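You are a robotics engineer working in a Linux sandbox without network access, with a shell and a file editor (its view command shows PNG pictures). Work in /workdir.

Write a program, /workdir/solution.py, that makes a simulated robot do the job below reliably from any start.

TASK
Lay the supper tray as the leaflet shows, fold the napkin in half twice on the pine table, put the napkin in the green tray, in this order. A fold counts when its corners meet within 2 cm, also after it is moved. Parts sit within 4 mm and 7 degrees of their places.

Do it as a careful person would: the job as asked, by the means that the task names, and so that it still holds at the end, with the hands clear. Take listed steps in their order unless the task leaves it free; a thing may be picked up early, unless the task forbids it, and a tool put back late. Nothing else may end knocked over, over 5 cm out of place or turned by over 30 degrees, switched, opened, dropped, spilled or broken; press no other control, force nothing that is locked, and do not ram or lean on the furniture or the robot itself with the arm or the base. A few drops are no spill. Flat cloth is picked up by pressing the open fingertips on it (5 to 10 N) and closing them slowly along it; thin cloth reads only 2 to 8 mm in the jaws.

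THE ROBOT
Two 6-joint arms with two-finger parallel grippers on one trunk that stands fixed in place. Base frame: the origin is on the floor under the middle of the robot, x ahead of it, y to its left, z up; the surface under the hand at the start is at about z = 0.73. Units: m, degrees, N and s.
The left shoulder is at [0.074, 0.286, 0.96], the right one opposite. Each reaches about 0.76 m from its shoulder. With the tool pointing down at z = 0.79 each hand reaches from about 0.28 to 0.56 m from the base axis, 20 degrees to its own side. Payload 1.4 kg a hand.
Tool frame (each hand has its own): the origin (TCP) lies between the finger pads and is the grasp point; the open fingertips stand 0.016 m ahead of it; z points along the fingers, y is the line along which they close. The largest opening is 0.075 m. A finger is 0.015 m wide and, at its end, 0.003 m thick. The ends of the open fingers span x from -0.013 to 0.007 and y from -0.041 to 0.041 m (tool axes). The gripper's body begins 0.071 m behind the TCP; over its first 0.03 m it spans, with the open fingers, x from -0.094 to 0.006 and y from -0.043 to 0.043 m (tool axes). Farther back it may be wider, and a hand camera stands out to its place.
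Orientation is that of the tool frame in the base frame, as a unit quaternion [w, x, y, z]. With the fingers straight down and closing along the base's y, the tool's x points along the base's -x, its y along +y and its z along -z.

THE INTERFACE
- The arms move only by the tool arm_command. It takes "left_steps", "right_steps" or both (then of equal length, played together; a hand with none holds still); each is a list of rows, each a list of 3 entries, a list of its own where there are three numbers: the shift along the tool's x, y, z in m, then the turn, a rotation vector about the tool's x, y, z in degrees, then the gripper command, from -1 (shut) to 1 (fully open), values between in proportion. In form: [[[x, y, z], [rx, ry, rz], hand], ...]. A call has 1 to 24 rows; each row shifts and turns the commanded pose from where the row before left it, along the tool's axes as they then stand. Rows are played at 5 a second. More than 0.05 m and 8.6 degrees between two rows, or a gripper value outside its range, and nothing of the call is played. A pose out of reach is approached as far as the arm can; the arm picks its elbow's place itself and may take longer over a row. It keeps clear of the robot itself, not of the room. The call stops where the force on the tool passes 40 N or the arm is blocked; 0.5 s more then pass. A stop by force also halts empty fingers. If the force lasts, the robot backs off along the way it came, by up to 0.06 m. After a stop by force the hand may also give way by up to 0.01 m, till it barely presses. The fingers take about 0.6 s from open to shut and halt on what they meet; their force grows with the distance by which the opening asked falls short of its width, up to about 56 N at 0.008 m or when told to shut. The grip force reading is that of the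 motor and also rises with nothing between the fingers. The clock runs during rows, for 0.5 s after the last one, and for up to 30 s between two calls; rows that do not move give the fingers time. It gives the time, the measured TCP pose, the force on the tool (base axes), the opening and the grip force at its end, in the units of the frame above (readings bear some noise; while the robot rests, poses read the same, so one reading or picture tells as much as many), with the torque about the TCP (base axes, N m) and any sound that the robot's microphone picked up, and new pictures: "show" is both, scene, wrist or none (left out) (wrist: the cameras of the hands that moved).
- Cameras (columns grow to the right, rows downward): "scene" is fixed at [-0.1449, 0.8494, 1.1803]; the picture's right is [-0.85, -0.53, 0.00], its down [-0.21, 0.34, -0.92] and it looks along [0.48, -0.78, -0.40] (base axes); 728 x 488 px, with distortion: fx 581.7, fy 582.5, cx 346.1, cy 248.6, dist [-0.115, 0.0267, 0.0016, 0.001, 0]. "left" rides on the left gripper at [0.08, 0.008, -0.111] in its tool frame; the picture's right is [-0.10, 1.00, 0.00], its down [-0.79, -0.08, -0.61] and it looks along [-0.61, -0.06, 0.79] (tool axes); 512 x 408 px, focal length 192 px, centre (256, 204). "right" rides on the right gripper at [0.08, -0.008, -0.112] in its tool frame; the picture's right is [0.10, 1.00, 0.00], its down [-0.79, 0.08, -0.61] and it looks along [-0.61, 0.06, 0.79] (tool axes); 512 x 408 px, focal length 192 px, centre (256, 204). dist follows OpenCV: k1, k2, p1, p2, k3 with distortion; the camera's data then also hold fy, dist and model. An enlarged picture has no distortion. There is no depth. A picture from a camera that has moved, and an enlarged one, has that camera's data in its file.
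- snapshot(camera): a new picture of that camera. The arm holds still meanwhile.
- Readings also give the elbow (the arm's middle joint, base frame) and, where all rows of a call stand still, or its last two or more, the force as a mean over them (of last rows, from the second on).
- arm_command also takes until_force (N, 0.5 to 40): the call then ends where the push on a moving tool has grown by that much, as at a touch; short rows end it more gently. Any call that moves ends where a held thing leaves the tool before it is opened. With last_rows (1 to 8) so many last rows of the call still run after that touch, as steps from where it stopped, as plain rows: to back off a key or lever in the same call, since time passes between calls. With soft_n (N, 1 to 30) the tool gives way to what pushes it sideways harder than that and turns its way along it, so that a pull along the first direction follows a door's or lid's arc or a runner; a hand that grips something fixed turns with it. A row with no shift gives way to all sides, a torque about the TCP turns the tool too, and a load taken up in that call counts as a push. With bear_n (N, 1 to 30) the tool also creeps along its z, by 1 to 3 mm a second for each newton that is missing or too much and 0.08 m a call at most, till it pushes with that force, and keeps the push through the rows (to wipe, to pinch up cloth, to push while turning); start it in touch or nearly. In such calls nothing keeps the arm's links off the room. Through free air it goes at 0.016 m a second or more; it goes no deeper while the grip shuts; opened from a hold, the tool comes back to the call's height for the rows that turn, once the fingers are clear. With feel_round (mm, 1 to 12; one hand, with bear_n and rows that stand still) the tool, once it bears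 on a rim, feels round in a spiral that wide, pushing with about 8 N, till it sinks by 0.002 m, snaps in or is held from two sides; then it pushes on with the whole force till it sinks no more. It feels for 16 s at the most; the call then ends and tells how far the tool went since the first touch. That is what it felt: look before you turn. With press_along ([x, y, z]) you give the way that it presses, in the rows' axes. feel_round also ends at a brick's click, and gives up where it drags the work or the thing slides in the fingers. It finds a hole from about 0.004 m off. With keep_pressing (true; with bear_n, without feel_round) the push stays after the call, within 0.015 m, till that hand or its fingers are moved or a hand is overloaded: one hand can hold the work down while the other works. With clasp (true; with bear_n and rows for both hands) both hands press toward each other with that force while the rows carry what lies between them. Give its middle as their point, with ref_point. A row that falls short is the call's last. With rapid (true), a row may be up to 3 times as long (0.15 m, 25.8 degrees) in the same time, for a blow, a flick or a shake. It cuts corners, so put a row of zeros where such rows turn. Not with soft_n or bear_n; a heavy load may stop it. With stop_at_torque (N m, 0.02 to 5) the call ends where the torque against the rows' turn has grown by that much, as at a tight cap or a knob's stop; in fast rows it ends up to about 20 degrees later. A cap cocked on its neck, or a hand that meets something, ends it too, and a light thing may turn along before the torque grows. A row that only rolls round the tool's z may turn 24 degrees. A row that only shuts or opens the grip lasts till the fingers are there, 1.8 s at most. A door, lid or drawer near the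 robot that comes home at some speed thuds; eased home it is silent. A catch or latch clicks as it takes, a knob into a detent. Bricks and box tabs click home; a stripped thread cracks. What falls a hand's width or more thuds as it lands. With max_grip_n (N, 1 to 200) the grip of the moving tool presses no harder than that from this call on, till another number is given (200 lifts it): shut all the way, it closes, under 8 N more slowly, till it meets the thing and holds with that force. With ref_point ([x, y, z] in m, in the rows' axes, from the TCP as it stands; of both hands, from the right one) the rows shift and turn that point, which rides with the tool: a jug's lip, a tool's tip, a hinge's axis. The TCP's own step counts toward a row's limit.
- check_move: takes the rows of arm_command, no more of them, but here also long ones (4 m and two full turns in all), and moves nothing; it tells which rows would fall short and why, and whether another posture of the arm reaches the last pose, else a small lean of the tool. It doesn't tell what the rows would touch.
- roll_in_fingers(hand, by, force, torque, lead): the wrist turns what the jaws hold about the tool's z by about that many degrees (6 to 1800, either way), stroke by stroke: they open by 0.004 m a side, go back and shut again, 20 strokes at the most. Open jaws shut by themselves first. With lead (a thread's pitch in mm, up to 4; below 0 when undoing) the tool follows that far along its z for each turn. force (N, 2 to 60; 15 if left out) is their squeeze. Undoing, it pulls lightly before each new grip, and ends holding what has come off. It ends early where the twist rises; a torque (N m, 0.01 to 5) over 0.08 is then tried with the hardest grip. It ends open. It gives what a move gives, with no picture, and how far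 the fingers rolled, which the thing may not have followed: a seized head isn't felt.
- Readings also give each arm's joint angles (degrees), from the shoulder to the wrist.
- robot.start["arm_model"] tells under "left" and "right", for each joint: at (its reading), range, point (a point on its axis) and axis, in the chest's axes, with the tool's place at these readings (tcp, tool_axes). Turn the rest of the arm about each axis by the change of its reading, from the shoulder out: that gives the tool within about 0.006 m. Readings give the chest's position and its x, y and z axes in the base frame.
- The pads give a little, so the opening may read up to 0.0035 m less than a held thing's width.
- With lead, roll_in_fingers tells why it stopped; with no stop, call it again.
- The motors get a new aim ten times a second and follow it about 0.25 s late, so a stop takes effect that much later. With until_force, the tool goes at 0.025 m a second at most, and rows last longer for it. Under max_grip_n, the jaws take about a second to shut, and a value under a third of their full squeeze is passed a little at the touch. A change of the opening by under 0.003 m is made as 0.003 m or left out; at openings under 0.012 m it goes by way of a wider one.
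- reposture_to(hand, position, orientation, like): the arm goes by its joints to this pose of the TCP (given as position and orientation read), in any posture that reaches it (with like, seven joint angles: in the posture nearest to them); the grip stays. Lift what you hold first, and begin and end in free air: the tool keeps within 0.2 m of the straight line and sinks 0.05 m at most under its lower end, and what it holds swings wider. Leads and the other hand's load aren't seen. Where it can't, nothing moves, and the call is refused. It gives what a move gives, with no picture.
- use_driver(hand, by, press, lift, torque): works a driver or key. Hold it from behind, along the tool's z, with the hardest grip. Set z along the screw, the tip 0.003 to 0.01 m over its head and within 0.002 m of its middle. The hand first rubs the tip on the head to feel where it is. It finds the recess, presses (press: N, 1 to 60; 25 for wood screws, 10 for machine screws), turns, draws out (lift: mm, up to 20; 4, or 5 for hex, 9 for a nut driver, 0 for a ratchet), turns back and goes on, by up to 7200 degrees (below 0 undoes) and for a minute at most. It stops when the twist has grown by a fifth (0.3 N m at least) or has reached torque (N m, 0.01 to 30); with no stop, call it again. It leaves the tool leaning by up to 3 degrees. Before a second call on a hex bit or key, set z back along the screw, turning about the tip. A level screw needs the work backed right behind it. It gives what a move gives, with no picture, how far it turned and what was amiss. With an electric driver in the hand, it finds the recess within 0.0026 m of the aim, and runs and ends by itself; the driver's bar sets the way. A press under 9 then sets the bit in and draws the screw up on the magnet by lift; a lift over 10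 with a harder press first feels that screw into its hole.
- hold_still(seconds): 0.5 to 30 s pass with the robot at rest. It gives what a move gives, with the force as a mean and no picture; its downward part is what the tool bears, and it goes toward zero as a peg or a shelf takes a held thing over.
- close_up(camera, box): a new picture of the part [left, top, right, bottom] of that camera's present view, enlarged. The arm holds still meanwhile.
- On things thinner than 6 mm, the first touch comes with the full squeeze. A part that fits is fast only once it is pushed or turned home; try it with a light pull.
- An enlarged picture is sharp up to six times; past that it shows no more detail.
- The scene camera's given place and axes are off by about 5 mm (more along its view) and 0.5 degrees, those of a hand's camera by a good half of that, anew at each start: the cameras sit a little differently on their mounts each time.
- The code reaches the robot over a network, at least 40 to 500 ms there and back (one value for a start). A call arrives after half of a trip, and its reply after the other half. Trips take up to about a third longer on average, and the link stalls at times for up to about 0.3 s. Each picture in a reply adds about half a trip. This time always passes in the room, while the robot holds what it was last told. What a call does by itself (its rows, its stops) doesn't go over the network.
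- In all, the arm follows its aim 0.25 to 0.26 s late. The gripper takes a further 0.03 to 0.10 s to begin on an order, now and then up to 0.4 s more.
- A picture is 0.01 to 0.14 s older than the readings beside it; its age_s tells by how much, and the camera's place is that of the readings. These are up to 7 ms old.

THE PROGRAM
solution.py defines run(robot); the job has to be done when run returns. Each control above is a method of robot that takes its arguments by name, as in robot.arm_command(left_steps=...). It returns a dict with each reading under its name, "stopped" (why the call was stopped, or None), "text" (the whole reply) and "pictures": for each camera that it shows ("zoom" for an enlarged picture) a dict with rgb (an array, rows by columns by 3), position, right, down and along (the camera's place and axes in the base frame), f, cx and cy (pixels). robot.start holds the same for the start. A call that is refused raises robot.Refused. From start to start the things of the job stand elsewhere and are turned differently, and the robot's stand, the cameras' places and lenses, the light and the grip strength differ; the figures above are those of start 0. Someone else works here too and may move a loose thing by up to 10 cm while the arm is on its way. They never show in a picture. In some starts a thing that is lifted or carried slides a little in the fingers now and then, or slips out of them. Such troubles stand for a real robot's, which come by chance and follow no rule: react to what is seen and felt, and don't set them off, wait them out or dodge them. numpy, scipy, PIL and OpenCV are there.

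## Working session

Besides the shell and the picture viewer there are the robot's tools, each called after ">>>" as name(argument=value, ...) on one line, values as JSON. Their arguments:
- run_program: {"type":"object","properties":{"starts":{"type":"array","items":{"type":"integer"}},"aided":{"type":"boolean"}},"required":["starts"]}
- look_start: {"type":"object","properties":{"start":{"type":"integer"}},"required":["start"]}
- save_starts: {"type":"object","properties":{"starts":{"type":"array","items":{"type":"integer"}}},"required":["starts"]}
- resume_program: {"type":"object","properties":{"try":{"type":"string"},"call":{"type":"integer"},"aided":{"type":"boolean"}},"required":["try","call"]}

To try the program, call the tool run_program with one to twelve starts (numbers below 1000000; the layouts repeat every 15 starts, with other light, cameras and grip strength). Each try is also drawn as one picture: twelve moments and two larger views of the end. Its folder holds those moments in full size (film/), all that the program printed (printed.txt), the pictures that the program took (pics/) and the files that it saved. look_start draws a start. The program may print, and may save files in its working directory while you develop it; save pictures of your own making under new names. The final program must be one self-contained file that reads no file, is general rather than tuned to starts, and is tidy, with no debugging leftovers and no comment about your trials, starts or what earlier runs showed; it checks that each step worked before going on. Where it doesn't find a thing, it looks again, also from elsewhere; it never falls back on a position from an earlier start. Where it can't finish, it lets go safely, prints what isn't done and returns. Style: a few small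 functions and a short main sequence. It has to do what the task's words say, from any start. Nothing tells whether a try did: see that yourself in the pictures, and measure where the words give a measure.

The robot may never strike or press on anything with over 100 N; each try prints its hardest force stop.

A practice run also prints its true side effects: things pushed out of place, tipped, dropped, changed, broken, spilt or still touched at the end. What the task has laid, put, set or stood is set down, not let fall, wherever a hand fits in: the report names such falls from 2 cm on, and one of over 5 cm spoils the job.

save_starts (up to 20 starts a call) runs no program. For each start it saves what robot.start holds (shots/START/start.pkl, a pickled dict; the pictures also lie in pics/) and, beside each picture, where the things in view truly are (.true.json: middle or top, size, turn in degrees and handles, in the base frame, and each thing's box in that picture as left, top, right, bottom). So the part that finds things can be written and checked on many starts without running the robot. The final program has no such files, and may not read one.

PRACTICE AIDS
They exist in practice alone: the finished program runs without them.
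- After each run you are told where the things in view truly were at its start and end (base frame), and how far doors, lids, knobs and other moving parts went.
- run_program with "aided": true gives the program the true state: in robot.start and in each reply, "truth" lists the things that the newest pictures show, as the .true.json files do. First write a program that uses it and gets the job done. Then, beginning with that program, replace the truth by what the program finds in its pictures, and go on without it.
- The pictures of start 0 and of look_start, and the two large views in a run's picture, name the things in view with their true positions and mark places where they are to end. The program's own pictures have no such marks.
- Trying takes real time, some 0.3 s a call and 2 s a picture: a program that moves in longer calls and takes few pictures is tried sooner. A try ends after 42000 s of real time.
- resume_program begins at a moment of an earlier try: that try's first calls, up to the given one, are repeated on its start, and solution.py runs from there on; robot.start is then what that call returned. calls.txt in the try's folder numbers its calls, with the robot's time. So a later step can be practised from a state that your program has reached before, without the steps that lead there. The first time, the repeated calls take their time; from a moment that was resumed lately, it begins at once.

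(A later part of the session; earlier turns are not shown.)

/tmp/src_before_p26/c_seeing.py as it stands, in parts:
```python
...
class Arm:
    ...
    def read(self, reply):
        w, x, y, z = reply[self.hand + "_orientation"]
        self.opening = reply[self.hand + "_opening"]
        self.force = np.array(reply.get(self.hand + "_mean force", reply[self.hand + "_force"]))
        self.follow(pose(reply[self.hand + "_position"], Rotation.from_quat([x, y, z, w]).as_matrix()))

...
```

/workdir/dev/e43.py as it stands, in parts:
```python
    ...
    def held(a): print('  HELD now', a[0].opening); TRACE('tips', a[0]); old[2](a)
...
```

View /workdir/dev/m1.jpg

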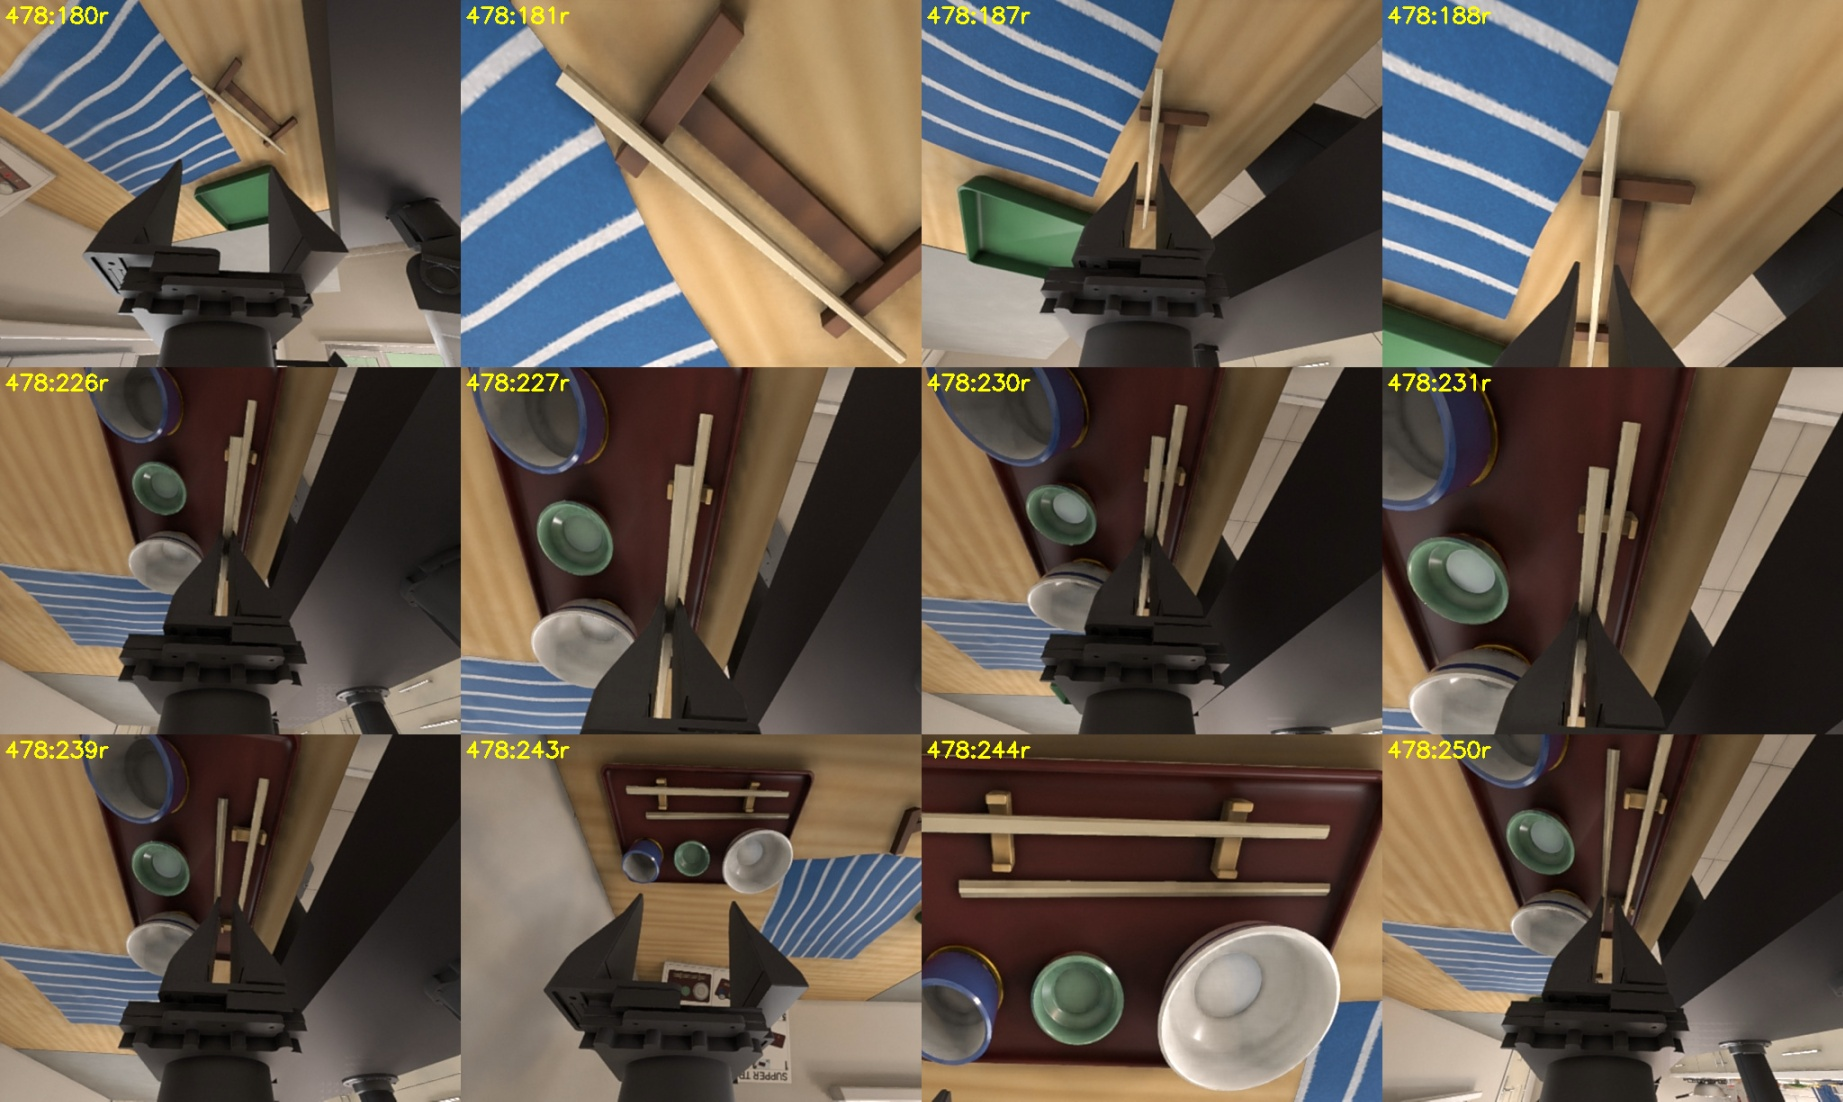

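```bash
cd /workdir && cat src/b_models.py && sed -n 1,200p src/c_seeing.py
```

```text
# ---------------------------------------------------------------- what things look like

class Edge(namedtuple("Edge", "rows outward colour top_only")):
    """The outermost of some rows of points, one under the other; its colour falls off outward.

    With top_only it counts only where the topmost row is outermost.
    """

    def seen_from(self, camera):
        rays = self.rows - camera[:3, 3]
        outermost = np.arctan2(np.sum(rays * self.outward, axis=2), -rays[..., 2]).argmax(axis=0)
        points = self.rows[outermost, np.arange(len(outermost))]
        return points, np.cross(UP, self.outward), ~(self.top_only & (outermost > 0))


class Silhouette(namedtuple("Silhouette", "body cover colour")):
    """The outline of a convex body, where another one does not cover it."""

    def seen_from(self, camera):
        def flat(points):
            local = apply(np.linalg.inv(camera), points)
            return np.float32(1000 * local[:, :2] / local[:, 2:])

        corners = self.body[cv2.convexHull(flat(self.body), clockwise=True, returnPoints=False).ravel()]
        points = np.concatenate([np.linspace(a, b, 1 + int(np.linalg.norm(b - a) / 0.004), endpoint=False)
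                                 for a, b in zip(corners, np.roll(corners, -1, axis=0))])
        ways, cover = np.roll(points, -1, axis=0) - points, cv2.convexHull(flat(self.cover))
        shown = [cv2.pointPolygonTest(cover, point.tolist(), True) < -5 for point in flat(points + ways / 2)]
        return points + ways / 2, unit(ways), np.array(shown)


PINE_WARMTH, PINE_TINT, PINE_LIGHT = 0.39, 0.04, 115
CONTRAST = {
    "red": lambda r, g, b: r - 1.6 * g + 0.45 * b,
    "gold": lambda r, g, b: g - 0.6 * b,
    "green": lambda r, g, b: (1.5 * g - r - 0.5 * b) * 70 / (g + 60),
    "celadon": lambda r, g, b: 1.6 * g - r,
    "navy": lambda r, g, b: b - r,
    "white": lambda r, g, b: np.minimum(r, b),
}


def lathed(profile):
    return np.concatenate([circle(radius) + z * UP for radius, z in profile])


def round_edge(profile, colour, top_only=False, centre=(0, 0), sense=1):
    return Edge(lathed(profile).reshape(len(profile), -1, 3) + (*centre, 0), sense * circle(1.0), colour, top_only)


def straight_edges(corners, heights, colour, trim, top_only=False):
    """The sides of an anticlockwise polygon, without its corners."""
    corners, edges = np.pad(corners, ((0, 0), (0, 1))), []
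    for a, b in zip(corners, np.roll(corners, -1, axis=0)):
        along, count = unit(b - a), max(6, int(np.linalg.norm(b - a) / 0.008))
        rows = np.array([np.linspace(a + trim * along, b - trim * along, count) + z * UP for z in heights])
        edges.append(Edge(rows, np.tile(np.cross(along, UP), (count, 1)), colour, top_only))
    return edges


def rectangle(x, y):
    return np.array([(x, y), (-x, y), (-x, -y), (x, -y)])


TRAY_HALF, TRAY_FLOOR, REST_TOP = (0.085, 0.1375), 0.005, 0.0195
# The ears and the bed of a chopstick rest: their middle along x, half their length, and their height.
REST = [(-0.07, 0.002, 0.025), (-0.056, 0.012, REST_TOP), (-0.042, 0.002, 0.025)]
GREEN_HALF, GREEN_RIM = 0.105, 0.030
STICK_HALF, STICK_THICK, STAND_TOP = 0.1053, 0.007, 0.0135
NAPKIN, CLOTH = 0.322, 0.0013

# What stands in the hands' way: half its ground plan, its height, and how much it leans back.
Box = namedtuple("Box", "half height slope")
BOXES = {
    "tray": Box(TRAY_HALF, 0.012, 0),
    "green tray": Box((GREEN_HALF, GREEN_HALF), GREEN_RIM, 0),
    "stand": Box((0.032, 0.095), 0.02, 0),
    "leaflet": Box((0.09, 0.21), 0.27, 0.7),
}

# The rim's radius and height, the same for points down the wall, and the radius of the foot.
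Vessel = namedtuple("Vessel", "radius height wall foot colour")
VESSELS = {
    "rice bowl": Vessel(0.0497, 0.0545, [(0.0497, 0.0545), (0.043, 0.023)], 0.0243, "white"),
    "relish dish": Vessel(0.0287, 0.0265, [(0.0265, 0.0265), (0.0287, 0.0255), (0.0273, 0.013)], 0.0182, "green"),
    "tea cup": Vessel(0.0267, 0.0575, [(0.0267, 0.0575), (0.0255, 0.02), (0.0248, 0.014)], 0.0201, "navy"),
}
FOOT, RING = 0.006, 0.0043    # the height of the feet, and how far outside them the tray's gold rings run
STICKS = ("first chopstick", "second chopstick")

# The leaflet's steps, as places in the tray's frame: x away from the diner, y to the diner's left.
PLACES = {
    "rice bowl": (0.0225, 0.078, TRAY_FLOOR),
    "relish dish": (0.030, -0.018, TRAY_FLOOR),
    "tea cup": (0.030, -0.094, TRAY_FLOOR),
    "first chopstick": (-0.061, 0, REST_TOP + STICK_THICK / 2),
    "second chopstick": (-0.05, 0, REST_TOP + STICK_THICK / 2),
}
# The jaws' opening before a thing is taken, while it is held, and to let it go.
OPENINGS = {"rice bowl": (0.03, 0.005, 0.02), "relish dish": (WIDE, 0.057, 0.068),
            "tea cup": (WIDE, 0.053, 0.066), **dict.fromkeys(STICKS, (0.018, 0.006, 0.0095))}

STICK_PLAN = rectangle(0.003, STICK_HALF) * [(0.8, 1), (0.8, 1), (1.17, 1), (1.17, 1)]
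# A chopstick's outline, and that of its top alone for when its sides are in the shade. The third edge is the thick end.
STICK_OUTLINES = [straight_edges(STICK_PLAN, heights, "white", 0.001) for heights in ((0.003, -0.003), (0.003,))]
BODIES = {**{name: lathed([*v.wall, (v.foot, 0)]) for name, v in VESSELS.items()},
          **dict.fromkeys(STICKS, np.concatenate([side.rows[0] for side in STICK_OUTLINES[0]]))}
EDGES = {
    # The vessels are known by their rims alone, as their glossy walls mirror what they stand on.
    "rice bowl": [round_edge([VESSELS["rice bowl"][:2]], "white")],
    "relish dish": [round_edge([VESSELS["relish dish"][:2]], "celadon")],
    "tea cup": [round_edge([(0.0267, 0.0575), (0.0255, 0.013)], "navy", True),
                round_edge([(0.0235, 0.0575)], "navy", sense=-1)],
    "tray": straight_edges(rectangle(*TRAY_HALF), (0.013, 0.004), "red", 0.016)
    + [round_edge([(v.foot + RING + sense * 0.002, z) for z in (0.010, TRAY_FLOOR)], "gold", True,
                  PLACES[name][:2], sense) for name, v in VESSELS.items() for sense in (1, -1)]
    + [side for (x, half, top), y in itertools.product(REST, (-0.06, 0.06))
       for side in straight_edges(rectangle(half, 0.0046) + (x, y), (top, TRAY_FLOOR), "gold", 0.0015, True)[::2]],
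    "green tray": straight_edges(rectangle(GREEN_HALF, GREEN_HALF), (GREEN_RIM, 0), "green", 0.02, True),
}


def side_edges(name):
    """Of a vessel that shows from the side, as it does in the hand, all of the outline is used."""
    vessel = VESSELS[name]
    body, foot = (lathed([*part, (vessel.foot, FOOT)]) for part in (vessel.wall, [(vessel.foot, 0)]))
    return [Silhouette(body, foot, vessel.colour), Silhouette(foot, body, vessel.colour), *EDGES[name][1:]]


# Convex pieces of the gripper in the tool's frame; a finger's y counts from its inner face.
FINGER = [
    [(0.006, 0, TIP), (0.006, 0.003, TIP), (-0.009, 0, TIP), (-0.009, 0.003, TIP),
     (0.006, 0, -0.056), (0.006, 0.022, -0.056), (-0.05, 0, -0.056), (-0.05, 0.022, -0.056)],
    [(-0.009, 0, TIP), (-0.094, 0, -0.05), (-0.094, 0.008, -0.056), (0, 0, -0.056), (0, 0.02, -0.056)],
]
PALM = list(itertools.product((-0.09, 0.006), (-0.05, 0.05), (-0.056, -0.1)))
WRIST = [list(itertools.product((0.0, 0.1), (-0.025, 0.025), (-0.1, -0.135))),
         list(itertools.product((-0.09, 0.0), (-0.045, 0.045), (-0.1, -0.2)))]
FINGER_END = np.array([(0.005, 0.0077, -0.012), (0.006, 0.0027, 0.015), (0.006, 0.0002, TIP),
                       (-0.008, 0.0002, TIP), (-0.02, 0.0002, 0.004)])


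def gripper_pieces(opening):
    return [(np.array(piece) + [0, opening / 2, 0]) * [1, side, 1]
            for piece in FINGER for side in (1, -1)] + [np.array(PALM)]


# ---------------------------------------------------------------- seeing

class Arm:
    """One arm with the estimate of its errors."""

    # Joint offsets, shift of the base, shift of the tool, shift and turn of the camera.
    SIGMA = np.r_[np.radians([0.5, 1, 1, 4, 3, 4]), [0.02] * 3, [0.006] * 3, [0.003] * 3, [0.005] * 3]
    # What those leave unexplained; it changes as the joints move.
    SLACK = np.array([0.0012] * 3 + [0.004] * 3)

    def __init__(self, robot, hand, estimate):
        start = robot.start
        self.robot, self.hand, self.estimate, self.slack = robot, hand, estimate, hand + " slack"
        self.chain = Chain(start["arm_model"][hand], np.array(start["chest position"]))
        self.joints, self.side = self.chain.home, 1 if hand == "left" else -1
        estimate.reset(hand, 0.0, self.SIGMA)
        estimate.reset(self.slack, 0.0, self.SLACK)
        self.read(start)
        self.aim, self.asked, self.load = self.reading, self.opening, 0.0
        self.mount = np.linalg.inv(self.reading) @ camera_reading(start["pictures"][hand])
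        self.gains = colour_gains(start["pictures"][hand]["rgb"])
        self.anchor()

    def anchor(self):
        """Take in that the fingertips lie within some millimetres of their reading."""
        def residuals(mean):
            return (self.tool(mean=mean) - self.reading)[:3, 3] / 0.007
        self.estimate.update(residuals, [self.hand], 9)

    def read(self, reply):
        w, x, y, z = reply[self.hand + "_orientation"]
        self.opening = reply[self.hand + "_opening"]
        self.force = np.array(reply.get(self.hand + "_mean force", reply[self.hand + "_force"]))
        self.follow(pose(reply[self.hand + "_position"], Rotation.from_quat([x, y, z, w]).as_matrix()))

    def follow(self, reading):
        joints = self.chain.inverse(reading, self.joints)[0]
        kept = np.exp(-np.linalg.norm(joints - self.joints))
        self.estimate.fade(self.slack, kept, self.SLACK * np.sqrt(1 - kept ** 2))
        self.reading, self.joints = reading, joints

    def tool(self, joints=None, mean=None):
        errors, slack = self.estimate.get(self.hand, mean), self.estimate.get(self.slack, mean)
        frame = self.chain.forward((self.joints if joints is None else joints) + errors[:6])[0]
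        return pose(apply(frame, errors[9:12]) + errors[6:9] + slack[:3], turn(slack[3:]) @ frame[:3, :3])

    def camera_in_tool(self, mean=None):
        errors = self.estimate.get(self.hand, mean)
        return pose(self.mount[:3, 3] + errors[12:15], turn(errors[15:]) @ self.mount[:3, :3])

    def joints_for(self, target):
        """The joint readings at which the tool truly has this pose, and the distance left over."""
        errors, slack = self.estimate.get(self.hand), self.estimate.get(self.slack)
        rotation = turn(-slack[3:]) @ target[:3, :3]
        position = target[:3, 3] - slack[:3] - errors[6:9] - rotation @ errors[9:12]
        joints, miss = self.chain.inverse(pose(position, rotation), self.chain.home)
        return joints - errors[:6], miss

    def reading_for(self, target):
        joints = self.joints_for(target)[0]
        return self.chain.forward(joints)[0] @ np.linalg.inv(self.tool(joints)) @ target

    def bend(self, joints):
        """The elbow's angle, less a margin for how far the wrist truly lies from where it reads."""
        shift = np.r_[self.estimate.get(self.hand)[6:9], 0, 0, 0]
        change = np.linalg.pinv(self.chain.forward(joints)[1])[2] @ shift
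        return joints[2] + min(0.75 * change, -0.5 * change)

    def room(self, target):
        """Degrees left to the nearest joint limit, or to a stretched elbow; below 0 out of reach."""
        joints, miss = self.joints_for(target)
        if miss > 1e-3:
            return -90.0
        low, high = self.chain.limits.T
        return np.degrees(min(*(joints - low), *(high - joints), 2 * (self.bend(joints) - STRETCHED)))

    def nearer(self, target, by):
        return shifted(target, by * unit((self.chain.points[0] - target[:3, 3]) * (1, 1, 0)))

    def check_reach(self, target):
        if self.room(target) < 0 and self.room(self.nearer(target, 0.012)) < 0:
            raise Failed("a pose is out of reach")

    def drawn_in(self, reading):
        """This reading, or one nearer to the shoulder if it would stretch the elbow."""
        for _ in range(20):
            if self.bend(self.chain.inverse(reading, self.joints)[0]) > STRETCHED - 0.02:
                break
            reading = self.nearer(reading, 0.004)
        return reading


def camera_reading(picture):
    axes = np.c_[picture["right"], picture["down"], picture["along"]]
    return pose(picture["position"], turn(turn_of(axes)))


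def hues(rgb):
    """How far each pixel tends to yellow rather than blue, and to red rather than green."""
    r, g, b = np.moveaxis(np.log(rgb + 6), -1, 0)
    return g - b, r - 1.45 * g + 0.45 * b


def colour_gains(rgb):
    """The gains that take a camera's colour cast and dimness out of a picture of the pine table."""
    rgb, gains = cv2.blur(np.float32(rgb), (3, 3)), np.ones(3)
    for _ in range(3):
        warm, tint = hues(rgb * gains)
        woody = (rgb[..., 0] > 45) & (rgb[..., 0] < 250) & (np.abs(tint - PINE_TINT) < 0.17) & (warm > 0.25)
        if woody.mean() > 0.02:
            excess = np.median(warm[woody]) - PINE_WARMTH
            gains *= np.exp([PINE_TINT - np.median(tint[woody]) - 0.45 * excess, 0, excess])
            gains *= max(1, PINE_LIGHT / np.median(rgb[woody, 1])) / gains[1]
    return np.float32(gains)


class View:
    """A picture from a hand's camera. It is to be used before that hand moves on."""

    def __init__(self, arm, picture):
        arm.follow(camera_reading(picture) @ np.linalg.inv(arm.mount))
        self.arm, self.f, self.centre = arm, picture["f"], np.array([picture["cx"], picture["cy"]]) - 0.5
        self.rgb = cv2.GaussianBlur(picture["rgb"] * arm.gains, (0, 0), 0.7)

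    def camera(self, mean=None):
        return self.arm.tool(mean=mean) @ self.arm.camera_in_tool(mean)

    def pixels(self, points, camera=None):
        local = apply(np.linalg.inv(self.camera() if camera is None else camera), points)
        return self.f * local[..., :2] / np.maximum(local[..., 2:], 1e-3) + self.centre

    def on_plane(self, pixels, z):
        camera = self.camera()
        rays = np.c_[(pixels - self.centre) / self.f, np.ones(len(pixels))] @ camera[:3, :3].T
        return camera[:3, 3] + rays * (z - camera[2, 3]) / np.minimum(rays[:, 2:], -1e-3)

    def open_pixels(self):
        """1 where the hand's own gripper doesn't hide the room."""
        mask = np.ones(self.rgb.shape[:2], np.float32)
        for piece in gripper_pieces(self.arm.opening):
            blot(mask, self.pixels(piece, self.arm.camera_in_tool()), self.f / 50)
        return mask

    def colours(self):
        """Masks of the colours that tell the things apart."""
        warm, tint = hues(self.rgb)
        lit = self.rgb.max(axis=2) > 30
        woody = lit & (np.abs(tint) < 0.13) & (warm > 0.25)
        wood = np.median(warm[woody]) if woody.mean() > 0.05 else PINE_WARMTH
        blue = ndimage.binary_opening(lit & (warm < wood - 0.52) & (tint < -0.16))
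        return {
            "red": lit & (tint > 0.25),
            "brown": (tint > 0.14) & (warm > 0.1),
            "green": lit & (tint < -0.16) & (warm > -0.04),
            "blue": blue,
            "cloth": lit & (warm < wood - 0.45) & (self.rgb[..., 2] > 1.18 * self.rgb[..., 0]),
            "pale": lit & (warm < wood - 0.28) & (tint > -0.2),
            "navy": (warm < wood - 0.48) & ~ndimage.binary_dilation(blue, iterations=4),
            "wood": woody & (warm > wood - 0.14),
            "white": (np.abs(tint) < 0.1) & (warm > -0.1) & (warm < wood - 0.2) & (self.rgb[..., 1] > 70),
        }


def blot(mask, pixels, border):
    """Clear the mask inside the hull of these pixels, and along it."""
    outline = cv2.convexHull(np.int32(pixels.round()))
    cv2.fillConvexPoly(mask, outline, 0)
    cv2.polylines(mask, [outline], True, 0, int(border))


def sample(image, pixels):
    pixels = np.float32(np.clip(pixels, -9999, 9999))
    return cv2.remap(np.float32(image), pixels[..., 0], pixels[..., 1], cv2.INTER_LINEAR)


def find_edge(view, edge, camera, reach, clear):
    """Search across an edge for its step in colour: its points in view, their pixels, normals, success.

    The camera's pose is given in the frame of the thing.
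    """
    points, directions, shown = edge.seen_from(camera)
    pixels, rows = view.pixels(points, camera), np.arange(len(points))
    along = unit(view.pixels(points + 1e-4 * directions, camera) - pixels)
    normals = along[:, ::-1] * [-1, 1]
    scale = view.f / np.linalg.norm(points - camera[:3, 3], axis=1)
    offsets = np.outer(np.maximum(reach * scale, 2.5), np.linspace(-1.25, 1.25, 51))
    lines = pixels[:, None] + offsets[..., None] * normals[:, None]
    profile = np.mean([sample(view.rgb, lines + aside * along[:, None]) for aside in (-1.5, 0, 1.5)], axis=0)
    spacing = np.median(offsets[:, 1] - offsets[:, 0])
    blur = max(1.0, 0.8 / spacing)
    drop = -ndimage.gaussian_filter1d(CONTRAST[edge.colour](*np.moveaxis(profile, -1, 0)), blur, order=1)
    drop *= 2.5 * blur / (profile.mean(axis=(1, 2))[:, None] + 20)
    merit = drop * np.exp(-np.linspace(-1, 1, 51) ** 2)
    peaks = (merit == ndimage.maximum_filter1d(merit, 5)) & (drop > 0.04)
    best = 5 + np.argmax((merit * peaks)[:, 5:-5], axis=1)
    found = peaks[rows, best]
    free = sample(clear, lines) > 0.99
    seen = free[:, 20:31].all(axis=1) & shown
    found &= free[rows, best - 4] & free[rows, best + 4]
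    return [a[seen] for a in (points, lines[rows, best], normals / np.hypot(1, 0.0008 * scale)[:, None], found)]
```

```bash
cd /workdir && sed -n 200,305p src/c_seeing.py; cat > dev/t133.py <<'E'
import re,glob,collections,numpy as np
ends=collections.Counter(); rows=[]; held=[]
for f in sorted(glob.glob('/workdir/runs/*/out.txt')):
    n=int(f.split('/')[3][:3])
    if n<79: continue
    L=open(f).read().split('\n'); last=None; o=0
    for i,l in enumerate(L):
        m=re.match(r'#\d+ t=.* r\d+ .*o=([\d.]+) g=(\d+)',l)
        if m: o=int(m.group(2))
        m=re.match(r'\s+fit r (\w+) chopstick (\d+) (\d+) (\d+) ([\d.]+)',l)
        if m and int(m.group(2))<=24 and re.match(r'\s+fit r \w+ chopstick (\d+)',L[i-1]):
            a=tuple(map(int,m.group(2,3,4)))
            ends[(a,o>10)]+=1; last=(a,float(m.group(5)),i)
            if a[2]<24 or last[1]>0.3: rows.append((f.split('/')[3],i,a,last[1],o>10))
        m=re.match(r'\s+ERR \w+ chopstick est-true \[(.*?)\] true-place \[(.*?)\]',l)
        if m and last and i-last[2]==1:
            e=np.array(m.group(1).split(),float); held.append((f.split('/')[3],i,*e))
print(ends.most_common())
for r in rows: print(r)
h=np.array([x[2:] for x in held]); print(len(h),h.mean(0),h.std(0))
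for x in held:
    if abs(x[2])>3.5 or abs(x[3])>4: print(x)
E
python3 dev/t133.py | cut -c1-1200 | head -120
```

```text
    return [a[seen] for a in (points, lines[rows, best], normals / np.hypot(1, 0.0008 * scale)[:, None], found)]


def unhidden(view, name):
    """1 where neither the gripper nor a vessel hides this thing."""
    estimate, clear = view.arm.estimate, view.open_pixels()

    def distance(thing):
        return np.linalg.norm(estimate.get(thing)[:2] - view.camera()[:2, 3])

    for other in VESSELS.keys() & estimate.slots.keys() - {name}:
        outline = view.pixels(apply(estimate.where(other), BODIES[other]))
        if np.abs(outline).max() < 1e4 and (name not in VESSELS or distance(other) < distance(name) + 0.03):
            blot(clear, outline, view.f / 30)
    return clear


def fit(view, name, reach=0.005, least=0.55, mean=None, edges=None):
    """Lay a thing's edges on the picture; if enough of them match, update its pose and the arm's errors."""
    estimate, clear = view.arm.estimate, unhidden(view, name)
    mean = estimate.mean if mean is None else mean

    def residuals(values):
        expected = view.pixels(apply(estimate.where(name, values), points[found]), view.camera(values))
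        return np.sum((expected - pixels[found]) * normals[found], axis=1)

    for width in [*np.geomspace(reach, 0.0015, 2 + int(reach / 0.004)), 0.0015]:
        camera = np.linalg.inv(estimate.where(name, mean)) @ view.camera(mean)
        parts = [find_edge(view, edge, camera, width, clear) for edge in edges or EDGES[name]]
        points, pixels, normals, found = map(np.concatenate, zip(*parts))
        if found.sum() < 12:
            return False
        mean, cov = estimate.solve(residuals, [view.arm.hand, view.arm.slack, name], mean, max(0.8, width / 0.003))
    matched = np.sum(np.abs(residuals(mean)) < 1.0)
    TRACE("fit", view, name, mean, points, pixels, found, matched, residuals(mean))  # DEV
    if matched < max(12, least * len(found)):
        return False
    estimate.mean, estimate.cov = mean, cov
    return True


def fit_fingers(view):
    """Correct the camera's place on the hand by where the ends of the open fingers show."""
    arm = view.arm
    ends = [(FINGER_END + [0, arm.opening / 2, 0]) * [1, side, 1] for side in (1, -1)]
    slopes = np.gradient(cv2.GaussianBlur(np.log(view.rgb + 10), (0, 0), view.f / 400), axis=(1, 0))
    shifts = np.array(list(itertools.product(np.linspace(-0.07, 0.07, 85) * view.f, repeat=2)))
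    seen = []
    for end in ends:
        corners = view.pixels(end, arm.camera_in_tool())
        outline = np.concatenate([np.linspace(a, b, count, endpoint=False)
                                  for a, b, count in zip(corners, corners[1:], (24, 4, 12, 12))])
        along, lines = unit(np.diff(outline, axis=0)), outline[:-1] + shifts[:, None]
        step = sample(slopes[0], lines) * along[:, 1:] - sample(slopes[1], lines) * along[:, :1]
        seen.append(corners[2] + shifts[np.sqrt(np.linalg.norm(step, axis=2)).sum(axis=1).argmax()])

    def residuals(mean):
        expected = view.pixels([end[2] for end in ends], arm.camera_in_tool(mean))
        return np.ravel(expected - seen) / (0.003 * view.f)

    arm.estimate.update(residuals, [arm.hand], 6)
    TRACE("fingers", np.round(residuals(arm.estimate.mean), 1))  # DEV


# The table seen from above, as a grid of cells.
CELL = 0.002
GRID = np.stack(np.meshgrid(np.arange(0.1, 0.9, CELL), np.arange(-0.7, 0.6, CELL), indexing="ij"), axis=-1)


def from_above(view, z=TABLE):
    """The colour masks laid on the level plane at z; under "seen", where the view reaches."""
    pixels = view.pixels(np.dstack([GRID, np.full(GRID.shape[:2], z)]))
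    seen = sample(view.open_pixels(), pixels) > 0.99
    masks = {name: seen & (sample(mask, pixels) > 0.5) for name, mask in view.colours().items()}
    masks["cloth"] &= sample(unhidden(view, "napkin"), pixels) > 0.99
    return {"seen": seen, "rgb": sample(view.rgb, pixels), **masks}


def stencil(outlines, yaw, margin):
    """Grid masks of some convex outlines turned by yaw, and of a band round them."""
    size = int((np.linalg.norm(np.concatenate(outlines), axis=1).max() + margin) / CELL) + 2
    inside = np.zeros((2 * size + 1, 2 * size + 1), np.uint8)
    for outline in outlines:
        cells = outline[:, :2] @ flat_pose(0, 0, 0, yaw)[:2, :2].T / CELL + size
        cv2.fillConvexPoly(inside, np.int32(cells[:, ::-1].round()), 1)
    distance = cv2.distanceTransform(1 - inside, cv2.DIST_L2, 3) * CELL
    return np.float32(inside), np.float32((distance > 0.4 * margin) & (distance < margin))


def best_match(mask, around, seen, outlines, yaws=(0,), margin=0.02):
    """Where the outlines are filled by one mask and surrounded by the other: (score, x, y, yaw)."""
    def share(image, kernel):
        total, visible = (cv2.filter2D(np.float32(a), -1, kernel, borderType=cv2.BORDER_CONSTANT)
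                          for a in (image & seen, seen))
        return total / np.maximum(visible, 0.6 * kernel.sum())

    matches = []
    for yaw in yaws:
        inside, band = stencil(outlines, yaw, margin)
        score = share(mask, inside) * share(around, band)
        score = cv2.GaussianBlur(score, (0, 0), 2)
        cell = np.unravel_index(score.argmax(), score.shape)
        matches.append((score[cell], *GRID[cell], yaw))
    return max(matches)


[(((24, 24, 24), False), 1003), (((24, 24, 24), True), 390), (((24, 20, 20), False), 12), (((20, 20, 20), False), 7), (((24, 24, 20), False), 3), (((24, 16, 16), False), 2), (((24, 24, 16), False), 1), (((12, 12, 12), False), 1)]
('079_start291', 496, (20, 20, 20), 0.01, False)
('079_start292', 352, (24, 24, 24), 0.32, False)
('079_start294', 425, (20, 20, 20), 0.0, False)
('079_start295', 652, (20, 20, 20), 0.01, False)
('079_start304', 489, (24, 20, 20), 0.0, False)
('089_start338', 327, (24, 20, 20), 0.0, False)
('089_start343', 358, (24, 24, 16), 0.67, False)
('098_start364', 504, (20, 20, 20), 0.0, False)
('099_start380', 324, (24, 20, 20), 0.0, False)
('099_start380', 488, (24, 24, 24), 0.65, False)
('099_start384', 284, (24, 20, 20), 0.0, False)
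('099_start385', 571, (12, 12, 12), 0.0, False)
('099_start388', 351, (24, 24, 24), 0.66, False)
('099_start389', 343, (24, 20, 20), 0.08, False)
('100_start404', 333, (24, 24, 20), 0.0, False)
('100_start405', 264, (24, 20, 20), 0.0, False)
('105_start433', 354, (24, 20, 20), 0.35, False)
('105_start440', 406, (20, 20, 20), 0.0, False)
('105_start442', 389, (24, 20, 20), 0.17, False)
('105_start457', 351, (24, 24, 24), 0.33, False)
('106_start409', 615, (20, 20, 20), 0.0, False)
('106_start433', 349, (24, 20, 20), 0.33, False)
('106_start442', 334, (24, 20, 20), 0.08, False)
('106_start459', 424, (20, 20, 20), 0.0, False)
('115_start433', 368, (24, 24, 20), 0.6, False)
('115_start478', 358, (24, 24, 20), 0.62, False)
('115_start478', 368, (24, 16, 16), 0.35, False)
('115_start478', 373, (24, 16, 16), 0.2, False)
('115_start604', 419, (24, 20, 20), 0.01, False)
('115_start619', 399, (24, 20, 20), 0.08, False)
('115_start634', 535, (24, 24, 24), 0.7, False)
390 [ 0.94589744 -0.3274359  -0.25333333] [0.54086454 1.41199662 1.7543577 ]
('089_start342', 353, np.float64(1.3), np.float64(-4.2), np.float64(2.7))
('099_start380', 296, np.float64(0.5), np.float64(-4.1), np.float64(-1.0))
('115_start478', 419, np.float64(-3.3), np.float64(-17.2), np.float64(-14.2))
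('115_start478', 431, np.float64(3.9), np.float64(0.6), np.float64(15.3))
```

```bash
cd /workdir/dev && cat t132.py && sed -i "s/'\*'\*(\([^)]*\))/'*'*int(\1)/" t132.py && timeout 550 python3 t132.py | tail -60
```

```text
import glob,re,sys,itertools,numpy as np,collections,pickle,os
out=[]
for f in sorted(glob.glob('/workdir/runs/*_start*/out.txt')):
    run=int(f.split('/')[-2][:3])
    if run not in (58,76,79,89,98,99,100,105,106,115): continue
    t=open(f,errors='ignore').read(); s=int(f.split('start')[1].split('/')[0])
    if 'napkin pressed' not in t or 'napkin scooped' not in t: continue
    seg=t[t.index('napkin pressed'):t.index('napkin scooped')]
    c=np.array(eval(re.search(r'(\[\[.*\]\])',seg)[1]))*1e3
    k=int(re.search(r'reaching right (\d+)',seg)[1]); h=re.findall(r'HELD \[([\d.]+)\] \[(.*?)\]',seg)
    dp=re.search(r'drift press \[(.*?)\]\[(.*?)\]',seg); de=re.search(r'drift ease \[(.*?)\]\[(.*?)\]',seg)
    m=re.findall(r'napkin TRAY (\[\[.*\]\])',t); d=99
    if m: q=np.array(eval(m[-1]))*1e3; d=max(np.linalg.norm(q[i]-q[j]) for i,j in itertools.combinations(range(4),2))
    e=c[1:3].mean(0); r=c[[0,3]].mean(0); yaw=np.degrees(np.arctan2(r[0]-e[0],e[1]-r[1])); mid=e[:2]-74*np.array([np.cos(np.radians(yaw)),np.sin(np.radians(yaw))])
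    out.append(dict(run=run,s=s,L=s%15,dist=np.hypot(mid[0]-74,mid[1]+286),tilt=20+2*k,yaw=yaw,h=float(h[0][0]),z=float(h[0][1]),d=d,n=t.count('napkin scooped'),cz=c[1:3,2].max()-730,dp=np.array((dp[1]+' '+dp[2]).split(),float),de=np.array((de[1]+' '+de[2]).split(),float)))
pickle.dump(out,open('t132.pkl','wb'))
for L in range(15):
    o=[x for x in out if x['L']==L]
    if o: print('L%-2d n=%2d dist %.0f tilt %.0f yaw %.0f'%(L,len(o),*[np.mean([x[k] for x in o]) for k in('dist','tilt','yaw')]),'held',' '.join('%.1f%s'%(x['h'],'*'*(x['d']>20)) for x in o))
for nm,sel in (('good',lambda x:2.05<x['h']<4),('thin',lambda x:x['h']<=2.05),('jam',lambda x:x['h']>=4)):
    o=[x for x in out if sel(x)]; print(nm,len(o),'fail',sum(x['d']>20 for x in o),'dp',np.mean([x['dp'] for x in o],0).round(2),np.std([x['dp'] for x in o],0).round(1),'z',np.mean([x['z'] for x in o]).round(1),'cz',np.mean([x['cz'] for x in o]).round(1))
L0  n= 3 dist 529 tilt 20 yaw 5 held 2.4 2.2 2.5
L1  n= 3 dist 502 tilt 20 yaw 2 held 2.7 2.4 9.2
L2  n= 9 dist 523 tilt 20 yaw 6 held 2.2 2.4 3.2 2.7 7.9 2.6 1.9* 2.6 7.9*
L3  n= 2 dist 499 tilt 20 yaw 2 held 2.1 2.6
L4  n=17 dist 547 tilt 20 yaw 10 held 2.0* 1.6 2.4* 2.5* 8.9* 2.6 2.5 2.8 2.7 1.9 2.4* 2.3 0.0 8.7 8.3* 1.8* 1.6*
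L5  n= 9 dist 557 tilt 23 yaw 10 held 2.6* 3.2* 2.8 2.8* 2.5 2.4 2.6 2.4 6.4
L6  n=10 dist 518 tilt 20 yaw 5 held 2.1* 2.6 2.8 2.6 9.4* 2.6 2.8 2.6 2.5 2.7
L7  n=10 dist 557 tilt 24 yaw 10 held 2.7 2.2 1.9* 2.8 10.4 2.3 2.5 2.6 3.0 10.1*
L8  n= 5 dist 507 tilt 20 yaw 1 held 9.9* 2.6 6.8* 2.4 2.2
L9  n= 9 dist 554 tilt 23 yaw 10 held 1.6* 2.7* 7.2 3.0 2.5* 3.0 2.7 2.6 2.7
L10 n=12 dist 532 tilt 21 yaw 13 held 2.7 1.5* 7.8* 2.7 2.5 2.5 2.6 2.7 2.2* 2.5 2.7 1.5*
L11 n= 4 dist 499 tilt 20 yaw 1 held 2.6 2.3 2.7 2.6
L12 n= 6 dist 501 tilt 20 yaw 1 held 6.8 2.5 2.6 2.7 2.2 2.7
L13 n= 6 dist 507 tilt 20 yaw 0 held 2.4 2.5 2.6 10.5* 9.5 2.5
L14 n= 5 dist 522 tilt 20 yaw 6 held 2.7 9.9 3.1 2.5 2.7
good 81 fail 10 dp [-0.59  0.05  3.06  0.28  0.29  0.01] [1.6 1.7 0.9 0.3 0.3 0.2] z 7.5 cz 2.3
thin 11 fail 8 dp [1.37 0.94 3.45 0.34 0.04 0.04] [1.  1.7 1.  0.3 0.2 0.1] z 8.2 cz 4.1
jam 18 fail 9 dp [ 0.18 -0.57  3.21  0.3   0.27 -0.04] [1.3 1.2 1.1 0.2 0.3 0.2] z 7.1 cz 2.8
```

```bash
cd /workdir && cat src/h_touch.py src/i_napkin.py
```

```text
# ---------------------------------------------------------------- touching the cloth

STIFFNESS = np.array([80, 80, 80, 11, 10, 10])    # of the joints, in N m for each radian


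def tip(arm):
    return apply(arm.tool(), (0, 0, TIP))


def bearing(arm, target, force, torque=0.0):
    """The command under which the fingertips, held up at this pose, press straight down with that force."""
    joints = arm.joints_for(target)[0]
    jacobian = arm.chain.forward(joints + arm.estimate.get(arm.hand)[:6])[1]
    torques = jacobian.T @ np.r_[-force * UP, torque + np.cross(TIP * target[:3, 2], -force * UP)]
    return arm.chain.forward(joints + torques / STIFFNESS)[0]


def stroke(plans, **options):
    """Lead each arm through its rows of (pose, opening, downward force)."""
    for arm, plan in plans.items():
        for target, _, _ in plan:
            arm.check_reach(target)
    for arm, plan in plans.items():
        arm.load = max(arm.load, *(force for _, _, force in plan))
    reply = play({arm: [(bearing(arm, target, force), opening) for target, opening, force in plan]
                  for arm, plan in plans.items()}, **options)
    if reply["stopped"]:
        raise Failed(f"a stroke was stopped: {reply['stopped']}")
    for arm, plan in plans.items():
        arm.load = plan[-1][2]
    return reply


def feel_height(arm, height):
    """Take in that the fingertips rest this high above the table."""
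    def residuals(mean):
        return (apply(arm.tool(mean=mean), (0, 0, TIP))[2:] - TABLE - height) / 0.0006
    arm.estimate.update(residuals, [arm.hand, arm.slack], 12)


def ease_of(arm, target, opening):
    """1 where the joints and the hand's body have room to spare at this pose, 0 or less where they have none."""
    hand = hand_points(opening)
    body = apply(target, hand[hand[:, 2] < -0.03])
    gap = min(clearance(arm.estimate, body), box_gaps(arm.estimate, body, BOXES).min(), body[:, 2].min() - TABLE)
    return min(arm.room(target) / 22, gap / 0.01, 1)


def easiest(arm, choices, opening):
    """Of these choices of fingertip points and tool axes, the first that is reached about as easily as any."""
    merits = []
    for points, axes in choices:
        merits.append(min(ease_of(arm, tips_at(point, axes), opening) for point in points))
        if merits[-1] == 1:
            break
    TRACE("reaching", arm.hand, i := int(np.argmax(np.array(merits) >= 0.75 * max(merits))), round(merits[i], 2))  # DEV
    if max(merits) < 0.1:
        raise Failed("the napkin is out of reach")
    return next(choice for choice, merit in zip(choices, merits) if merit >= 0.75 * max(merits))


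def reaching(arm, points, choices, opening):
    """Which of these tool axes suit all the points."""
    return easiest(arm, [(points, axes) for axes in choices], opening)[1]


def hover(targets, opening):
    """Bring the hands above these poses; what each sees from there."""
    roomy = all(arm.room(shifted(target, 0.07 * UP)) > 0 for arm, target in targets.items())
    reply = move({arm: [shifted(target, height * UP) for height in [0.07] * roomy + [HOVER]]
                  for arm, target in targets.items()}, opening=opening, show="wrist")
    return {arm: look(arm, reply) for arm in targets}


def press(targets, force):
    """Set the fingertips down at these poses and let them bear on the table."""
    above = {arm: shifted(target, 0.022 * UP) for arm, target in targets.items()}
    for _ in range(3):
        move({arm: [above[arm]] for arm in targets}, step=0.02, max_grip_n=200)
        TRACE("NOTE above", *[np.round(difference(above[arm], arm.tool())[:3] * 1e3) for arm in targets])  # DEV
        if max(np.linalg.norm(difference(arm.tool(), above[arm])[:3]) for arm in targets) < 0.009:
            break
    else:
        raise Failed("a hand does not follow its commands")
    stages = list(zip((0.012, 0.005, 0, 0, 0, 0), np.array([0, 0, 0, 1, 2, 3]) * force / 3))
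    stroke({arm: [(shifted(target, height * UP), arm.asked, load) for height, load in stages]
            for arm, target in targets.items()})
    TRACE("drift", "press", targets)  # DEV


def ease_off(targets, *heights):
    """Take the load off the fingertips, which press at these poses, and raise them."""
    TRACE("drift", "ease", targets)  # DEV
    stroke({arm: [(target, arm.asked, arm.load / 2)]
            + [(shifted(target, height * UP), arm.asked, 0) for height in (0, *heights)]
            for arm, target in targets.items()})


def shut(arms, height, **options):
    """Shut the jaws on the gathered cloth, with the fingertips clear of the table so that they draw no more in."""
    if max(abs(tip(arm)[2] - TABLE - height) for arm in arms) > 0.0015:
        steer({arm: shifted(arm.tool(), (TABLE + height - tip(arm)[2]) * UP) for arm in arms})
    reply = grip(arms, 0.0, 3, **options)
    TRACE("HELD", [round(a.opening * 1e3, 1) for a in arms], [float(round((tip(a)[2] - TABLE) * 1e3, 1)) for a in arms])  # DEV
    return reply


def check_held(arms):
    if min(arm.opening for arm in arms) < 0.0004:
        raise Failed("the napkin is not in the fingers")


# ---------------------------------------------------------------- spreading the napkin

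# The napkin's corners in its own frame: far left, near left, near right, far right.
SQUARE = np.pad(rectangle(1, 1), ((0, 0), (0, 1)))


def cloth_points(masks, frame):
    """The points that the napkin covers, in a frame that lies on it or near it."""
    blue = ndimage.binary_opening(masks["cloth"])
    patches = ndimage.label(ndimage.binary_dilation(blue, iterations=5))[0]
    nearness = np.exp(-np.sum((GRID[blue] - frame[:2, 3]) ** 2, axis=1) / 0.25 ** 2) * (masks["blue"][blue] + 0.25)
    if nearness.sum() < 100:
        raise Failed("the napkin is not in sight")
    weights = np.bincount(patches[blue], nearness)
    blue &= (weights > 0.3 * weights.max())[patches]
    striped = ndimage.binary_dilation(blue, np.ones((1, 9))) & (masks["cloth"] | masks["white"])
    return (GRID[striped] - frame[:2, 3]) @ frame[:2, :2]


def expect_napkin(arms, near):
    arms[0].estimate.reset("napkin", near, [0.1] * 3)


def find_napkin(arms):
    """The napkin's corners, and which of them lie clear of other things."""
    estimate, masks, corners = arms[0].estimate, overview(arms), []
    near = flat_pose(*estimate.get("napkin")[:2])
    near = near @ flat_pose(0, 0, 0, (cv2.minAreaRect(np.float32(cloth_points(masks, near)))[2] + 45) % 90 - 45)
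    points = np.pad(cloth_points(masks, near), ((0, 0), (0, 1)))
    for way in SQUARE:
        around = points[np.linalg.norm(points - points[np.argmax(points @ way)], axis=1) < 0.025]
        corners.append(way * ((way * around).max(axis=0) + 0.0015))    # blur rounds the corner off
    corners = apply(near, corners)
    clear = box_gaps(estimate, corners + 0.01 * UP, ["green tray", "stand"]) > 0.003
    TRACE("corners", corners, clear)  # DEV
    return corners, clear


def frame_of(corners, model, weights=(1, 1, 1, 1)):
    """The level frame in which the model's corners come nearest to these."""
    middles = [np.average(points, axis=0, weights=weights) for points in (corners, model)]
    seen, own = ((points - middle) @ (1, 1j, 0) for points, middle in zip((corners, model), middles))
    return flat_pose(*middles[0], np.angle(np.sum(weights * seen * own.conj()), deg=True)) @ pose(-middles[1])


def free_place(estimate, half, gaps, wish, strain):
    """The frame near the wish where a rectangle keeps these gaps with least strain; how much it beats the wish."""
    def cost(middles, yaw):
        total = 0.002 * np.sum((middles - wish[:2, 3]) ** 2, axis=1) + strain(middles, yaw)
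        for name in gaps.keys() & estimate.slots.keys():
            other = estimate.where(name)
            axes = np.c_[flat_pose(0, 0, 0, yaw)[:2, :2], other[:2, :2]]
            apart = np.abs((middles - other[:2, 3]) @ axes) - np.abs(axes.T @ axes) @ np.r_[half, BOXES[name].half]
            total += np.maximum(gaps[name] - apart.max(axis=1), 0) ** 2 + 9 * np.minimum(apart.max(axis=1), 0) ** 2
        return np.sqrt(total.min()), *middles[total.argmin()], yaw

    nearby = GRID[np.abs(GRID - wish[:2, 3]).max(axis=2) < 0.15]
    least, x, y, yaw = min(cost(nearby, yaw) for yaw in range(-20, 26))
    return flat_pose(x, y, TABLE, yaw), cost(wish[None, :2, 3], yaw_of(wish[:3, 0]))[0] - least


def pull(ways):
    """Press each hand's fingertips on the cloth and draw it along one of that hand's ways, from begin to end."""
    starts, shifts, force = {}, {}, 5
    for arm, own in ways.items():
        choices = [([begin, end, begin + HOVER * UP, end + HOVER * UP],
                    pointing(yaw_of(end - arm.chain.points[0]) + arm.side * aside, tilt))
                   for begin, end in own for aside in (0, 30) for tilt in (15, 5, 25, 35, 45)]
        (begin, end, *_), axes = easiest(arm, choices, 0.014)
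        # The soft joints trail by some millimetres.
        starts[arm], shifts[arm] = tips_at(begin + CLOTH * UP, axes), end - begin + 0.007 * unit(end - begin)
    shares = np.linspace(0, 1, 3 + int(max(map(np.linalg.norm, shifts.values())) / 0.008))[1:]
    hover(starts, 0.014)
    press(starts, force)
    # Going ahead before going aside clears the tray's corner.
    stroke({arm: [(shifted(starts[arm], shift * share ** np.array([0.8, 1.5, 1])), arm.asked, force)
                  for share in shares] for arm, shift in shifts.items()})
    ease_off({arm: shifted(starts[arm], shift) for arm, shift in shifts.items()}, 0.008, 0.025, HOVER)


def stretch(arms, corners, place, pair):
    """Draw a left and a right corner of the napkin to where they belong when it lies flat in this place."""
    ways = {}
    for arm, i in zip(arms, pair):
        shift = apply(place, SQUARE[i] * NAPKIN / 2) - corners[i]
        spots = [corners[i] - place[:3, :3] @ (SQUARE[i] * (inset, 0.028, 0)) for inset in (0.028, 0.05, 0.075, 0.11)]
        ways[arm] = [(spot, spot + share * shift) for share in (1, 0.6) for spot in spots]
    pull(ways)


def slide(arms, frame, place):
    """Draw the flat napkin from one place to the other."""
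    ahead = (place - frame)[0, 3] > -0.005
    pull({arm: [(apply(frame, (x, y, 0)), apply(place, (x, y, 0)))
                for x in ((0.06, 0.09, 0.03, 0) if ahead else (-0.04, 0)) for y in sides]
          for arm, sides in zip(arms, ((0.09, 0.06), (-0.13,)))})


def free_corner(arm, corner):
    """Free a corner that is caught in the green tray's wall: pinch it short, and lever the fingers against the rim."""
    foot, wide, hardest, freed = pose(corner, arm.estimate.where("green tray")[:3, :3]), 0.052, 0.0, False

    def beside_wall(gap, opening, lean=-3):    # this lean puts the load on the finger that gathers
        return foot @ finger_at(np.array([0.014, -gap, CLOTH]), leaned(pointing(0, 10), -LEFT, lean), LEFT, opening)

    hover({arm: beside_wall(0.015, wide)}, wide)
    press({arm: beside_wall(0.015, wide)}, 7)
    stroke({arm: [(beside_wall(0.002 + 0.15 * width, width), width, 7 if width > 0.01 else 2)
                  for width in [*np.linspace(wide, 0.016, 8)[1:], 0.008, 0, 0]]})
    TRACE("NOTE corner", arm.opening)  # DEV
    TRACE("tips", arm)  # DEV
    for torque in np.clip(np.arange(0, 3.6, 0.2), 0.7, 3):
        lean, gap = -np.degrees(np.arcsin(arm.tool()[:3, 2] @ foot[:3, 1])), (corner - tip(arm)) @ foot[:3, 1]
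        if lean > 63 or not 0.001 < arm.opening < 0.004:
            break
        levering = bearing(arm, beside_wall(gap, 0, lean + 3), 10, -torque * foot[:3, 0])
        reply = play({arm: [(levering, 0.0)] * 2}, rapid=True)
        felt = reply[arm.hand + "_wrist_torque"] @ foot[:3, 0]
        hardest, freed = max(hardest, felt), felt < hardest - 0.35 or (gap > 0.045 and max(hardest, felt) < 0.3)
        TRACE("NOTE lever", torque, round(lean, 1), arm.opening, round(gap * 1e3), round(felt, 2), round((tip(arm)[2] - TABLE) * 1e3), reply['left_force'], reply['stopped'])  # DEV
        if reply["stopped"] or freed:
            break
    arm.load, gap = 0.0, 0.04 if freed else 0.018
    move({arm: [shifted(arm.tool(), (0, -0.022 * freed, 0.008))]})
    press({arm: beside_wall(gap, 0)}, 7)
    TRACE("tips", arm)  # DEV
    # Gathering in reverse leaves no pleat.
    stroke({arm: [(beside_wall(gap, width), width, 7) for width in np.linspace(0, wide, 8)[1:]]})
    ease_off({arm: beside_wall(gap, wide)}, 0.01, 0.025, HOVER)
    TRACE("tips", arm)  # DEV
    TRACE("caught")  # DEV


def spread_napkin(arms, rucked=False):
    """Draw the napkin flat and clear of the other things; its frame."""
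    def strain(middles, yaw):
        return (0.0009 * yaw) ** 2 + 0.4 * np.maximum(middles[:, 0] - 0.552, 0) ** 2

    estimate, model, corners, caught = arms[0].estimate, SQUARE * NAPKIN / 2, np.zeros((4, 3)), False
    gaps = {"green tray": 0.018, "tray": 0.002, "stand": 0.006, "leaflet": 0.012}
    for pulls in range(10):
        before, (corners, clear) = corners, find_napkin(arms)
        frame = frame_of(corners, model, clear + 0.05)
        place, gain = free_place(estimate, model[0, :2], gaps, frame, strain)
        touching = box_gaps(estimate, corners, ["green tray"]) < 0.003
        stayed = touching & (np.linalg.norm(corners - before, axis=1) < 0.006)
        slack, *pair = max((clear[i] * clear[j] * (np.linalg.norm(model[i] - model[j])
                                                   - np.linalg.norm(corners[i] - corners[j])), i, j)
                           for i, j in itertools.product((0, 1), (2, 3)))
        # A corner that merely lies beside the wall lets the rest of the napkin come to its place.
        caught = stayed.any() and (caught or gain + slack > 0.017)
        TRACE("NOTE spread", np.round(difference(frame, place)[[0, 1, 5]] * [1e3, 1e3, 57.3]), "gain", round(gain * 1e3), "slack", round(slack * 1e3), pair, "caught" * int(caught))  # DEV
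        if caught:
            free_corner(arms[0], corners[stayed][0])
        elif slack > 0.013 + 0.002 * pulls or (rucked and not pulls):
            stretch(arms, corners, place, pair)
        elif gain > 0.01 + 0.001 * pulls or (touching & ~stayed).any():
            slide(arms, frame, place)
        else:
            return frame
        if touching.any():    # a caught corner drags the tray along
            estimate.put("green tray", estimate.where("green tray"), ON_TABLE)
    raise Failed("the napkin does not come to lie flat and free")
```

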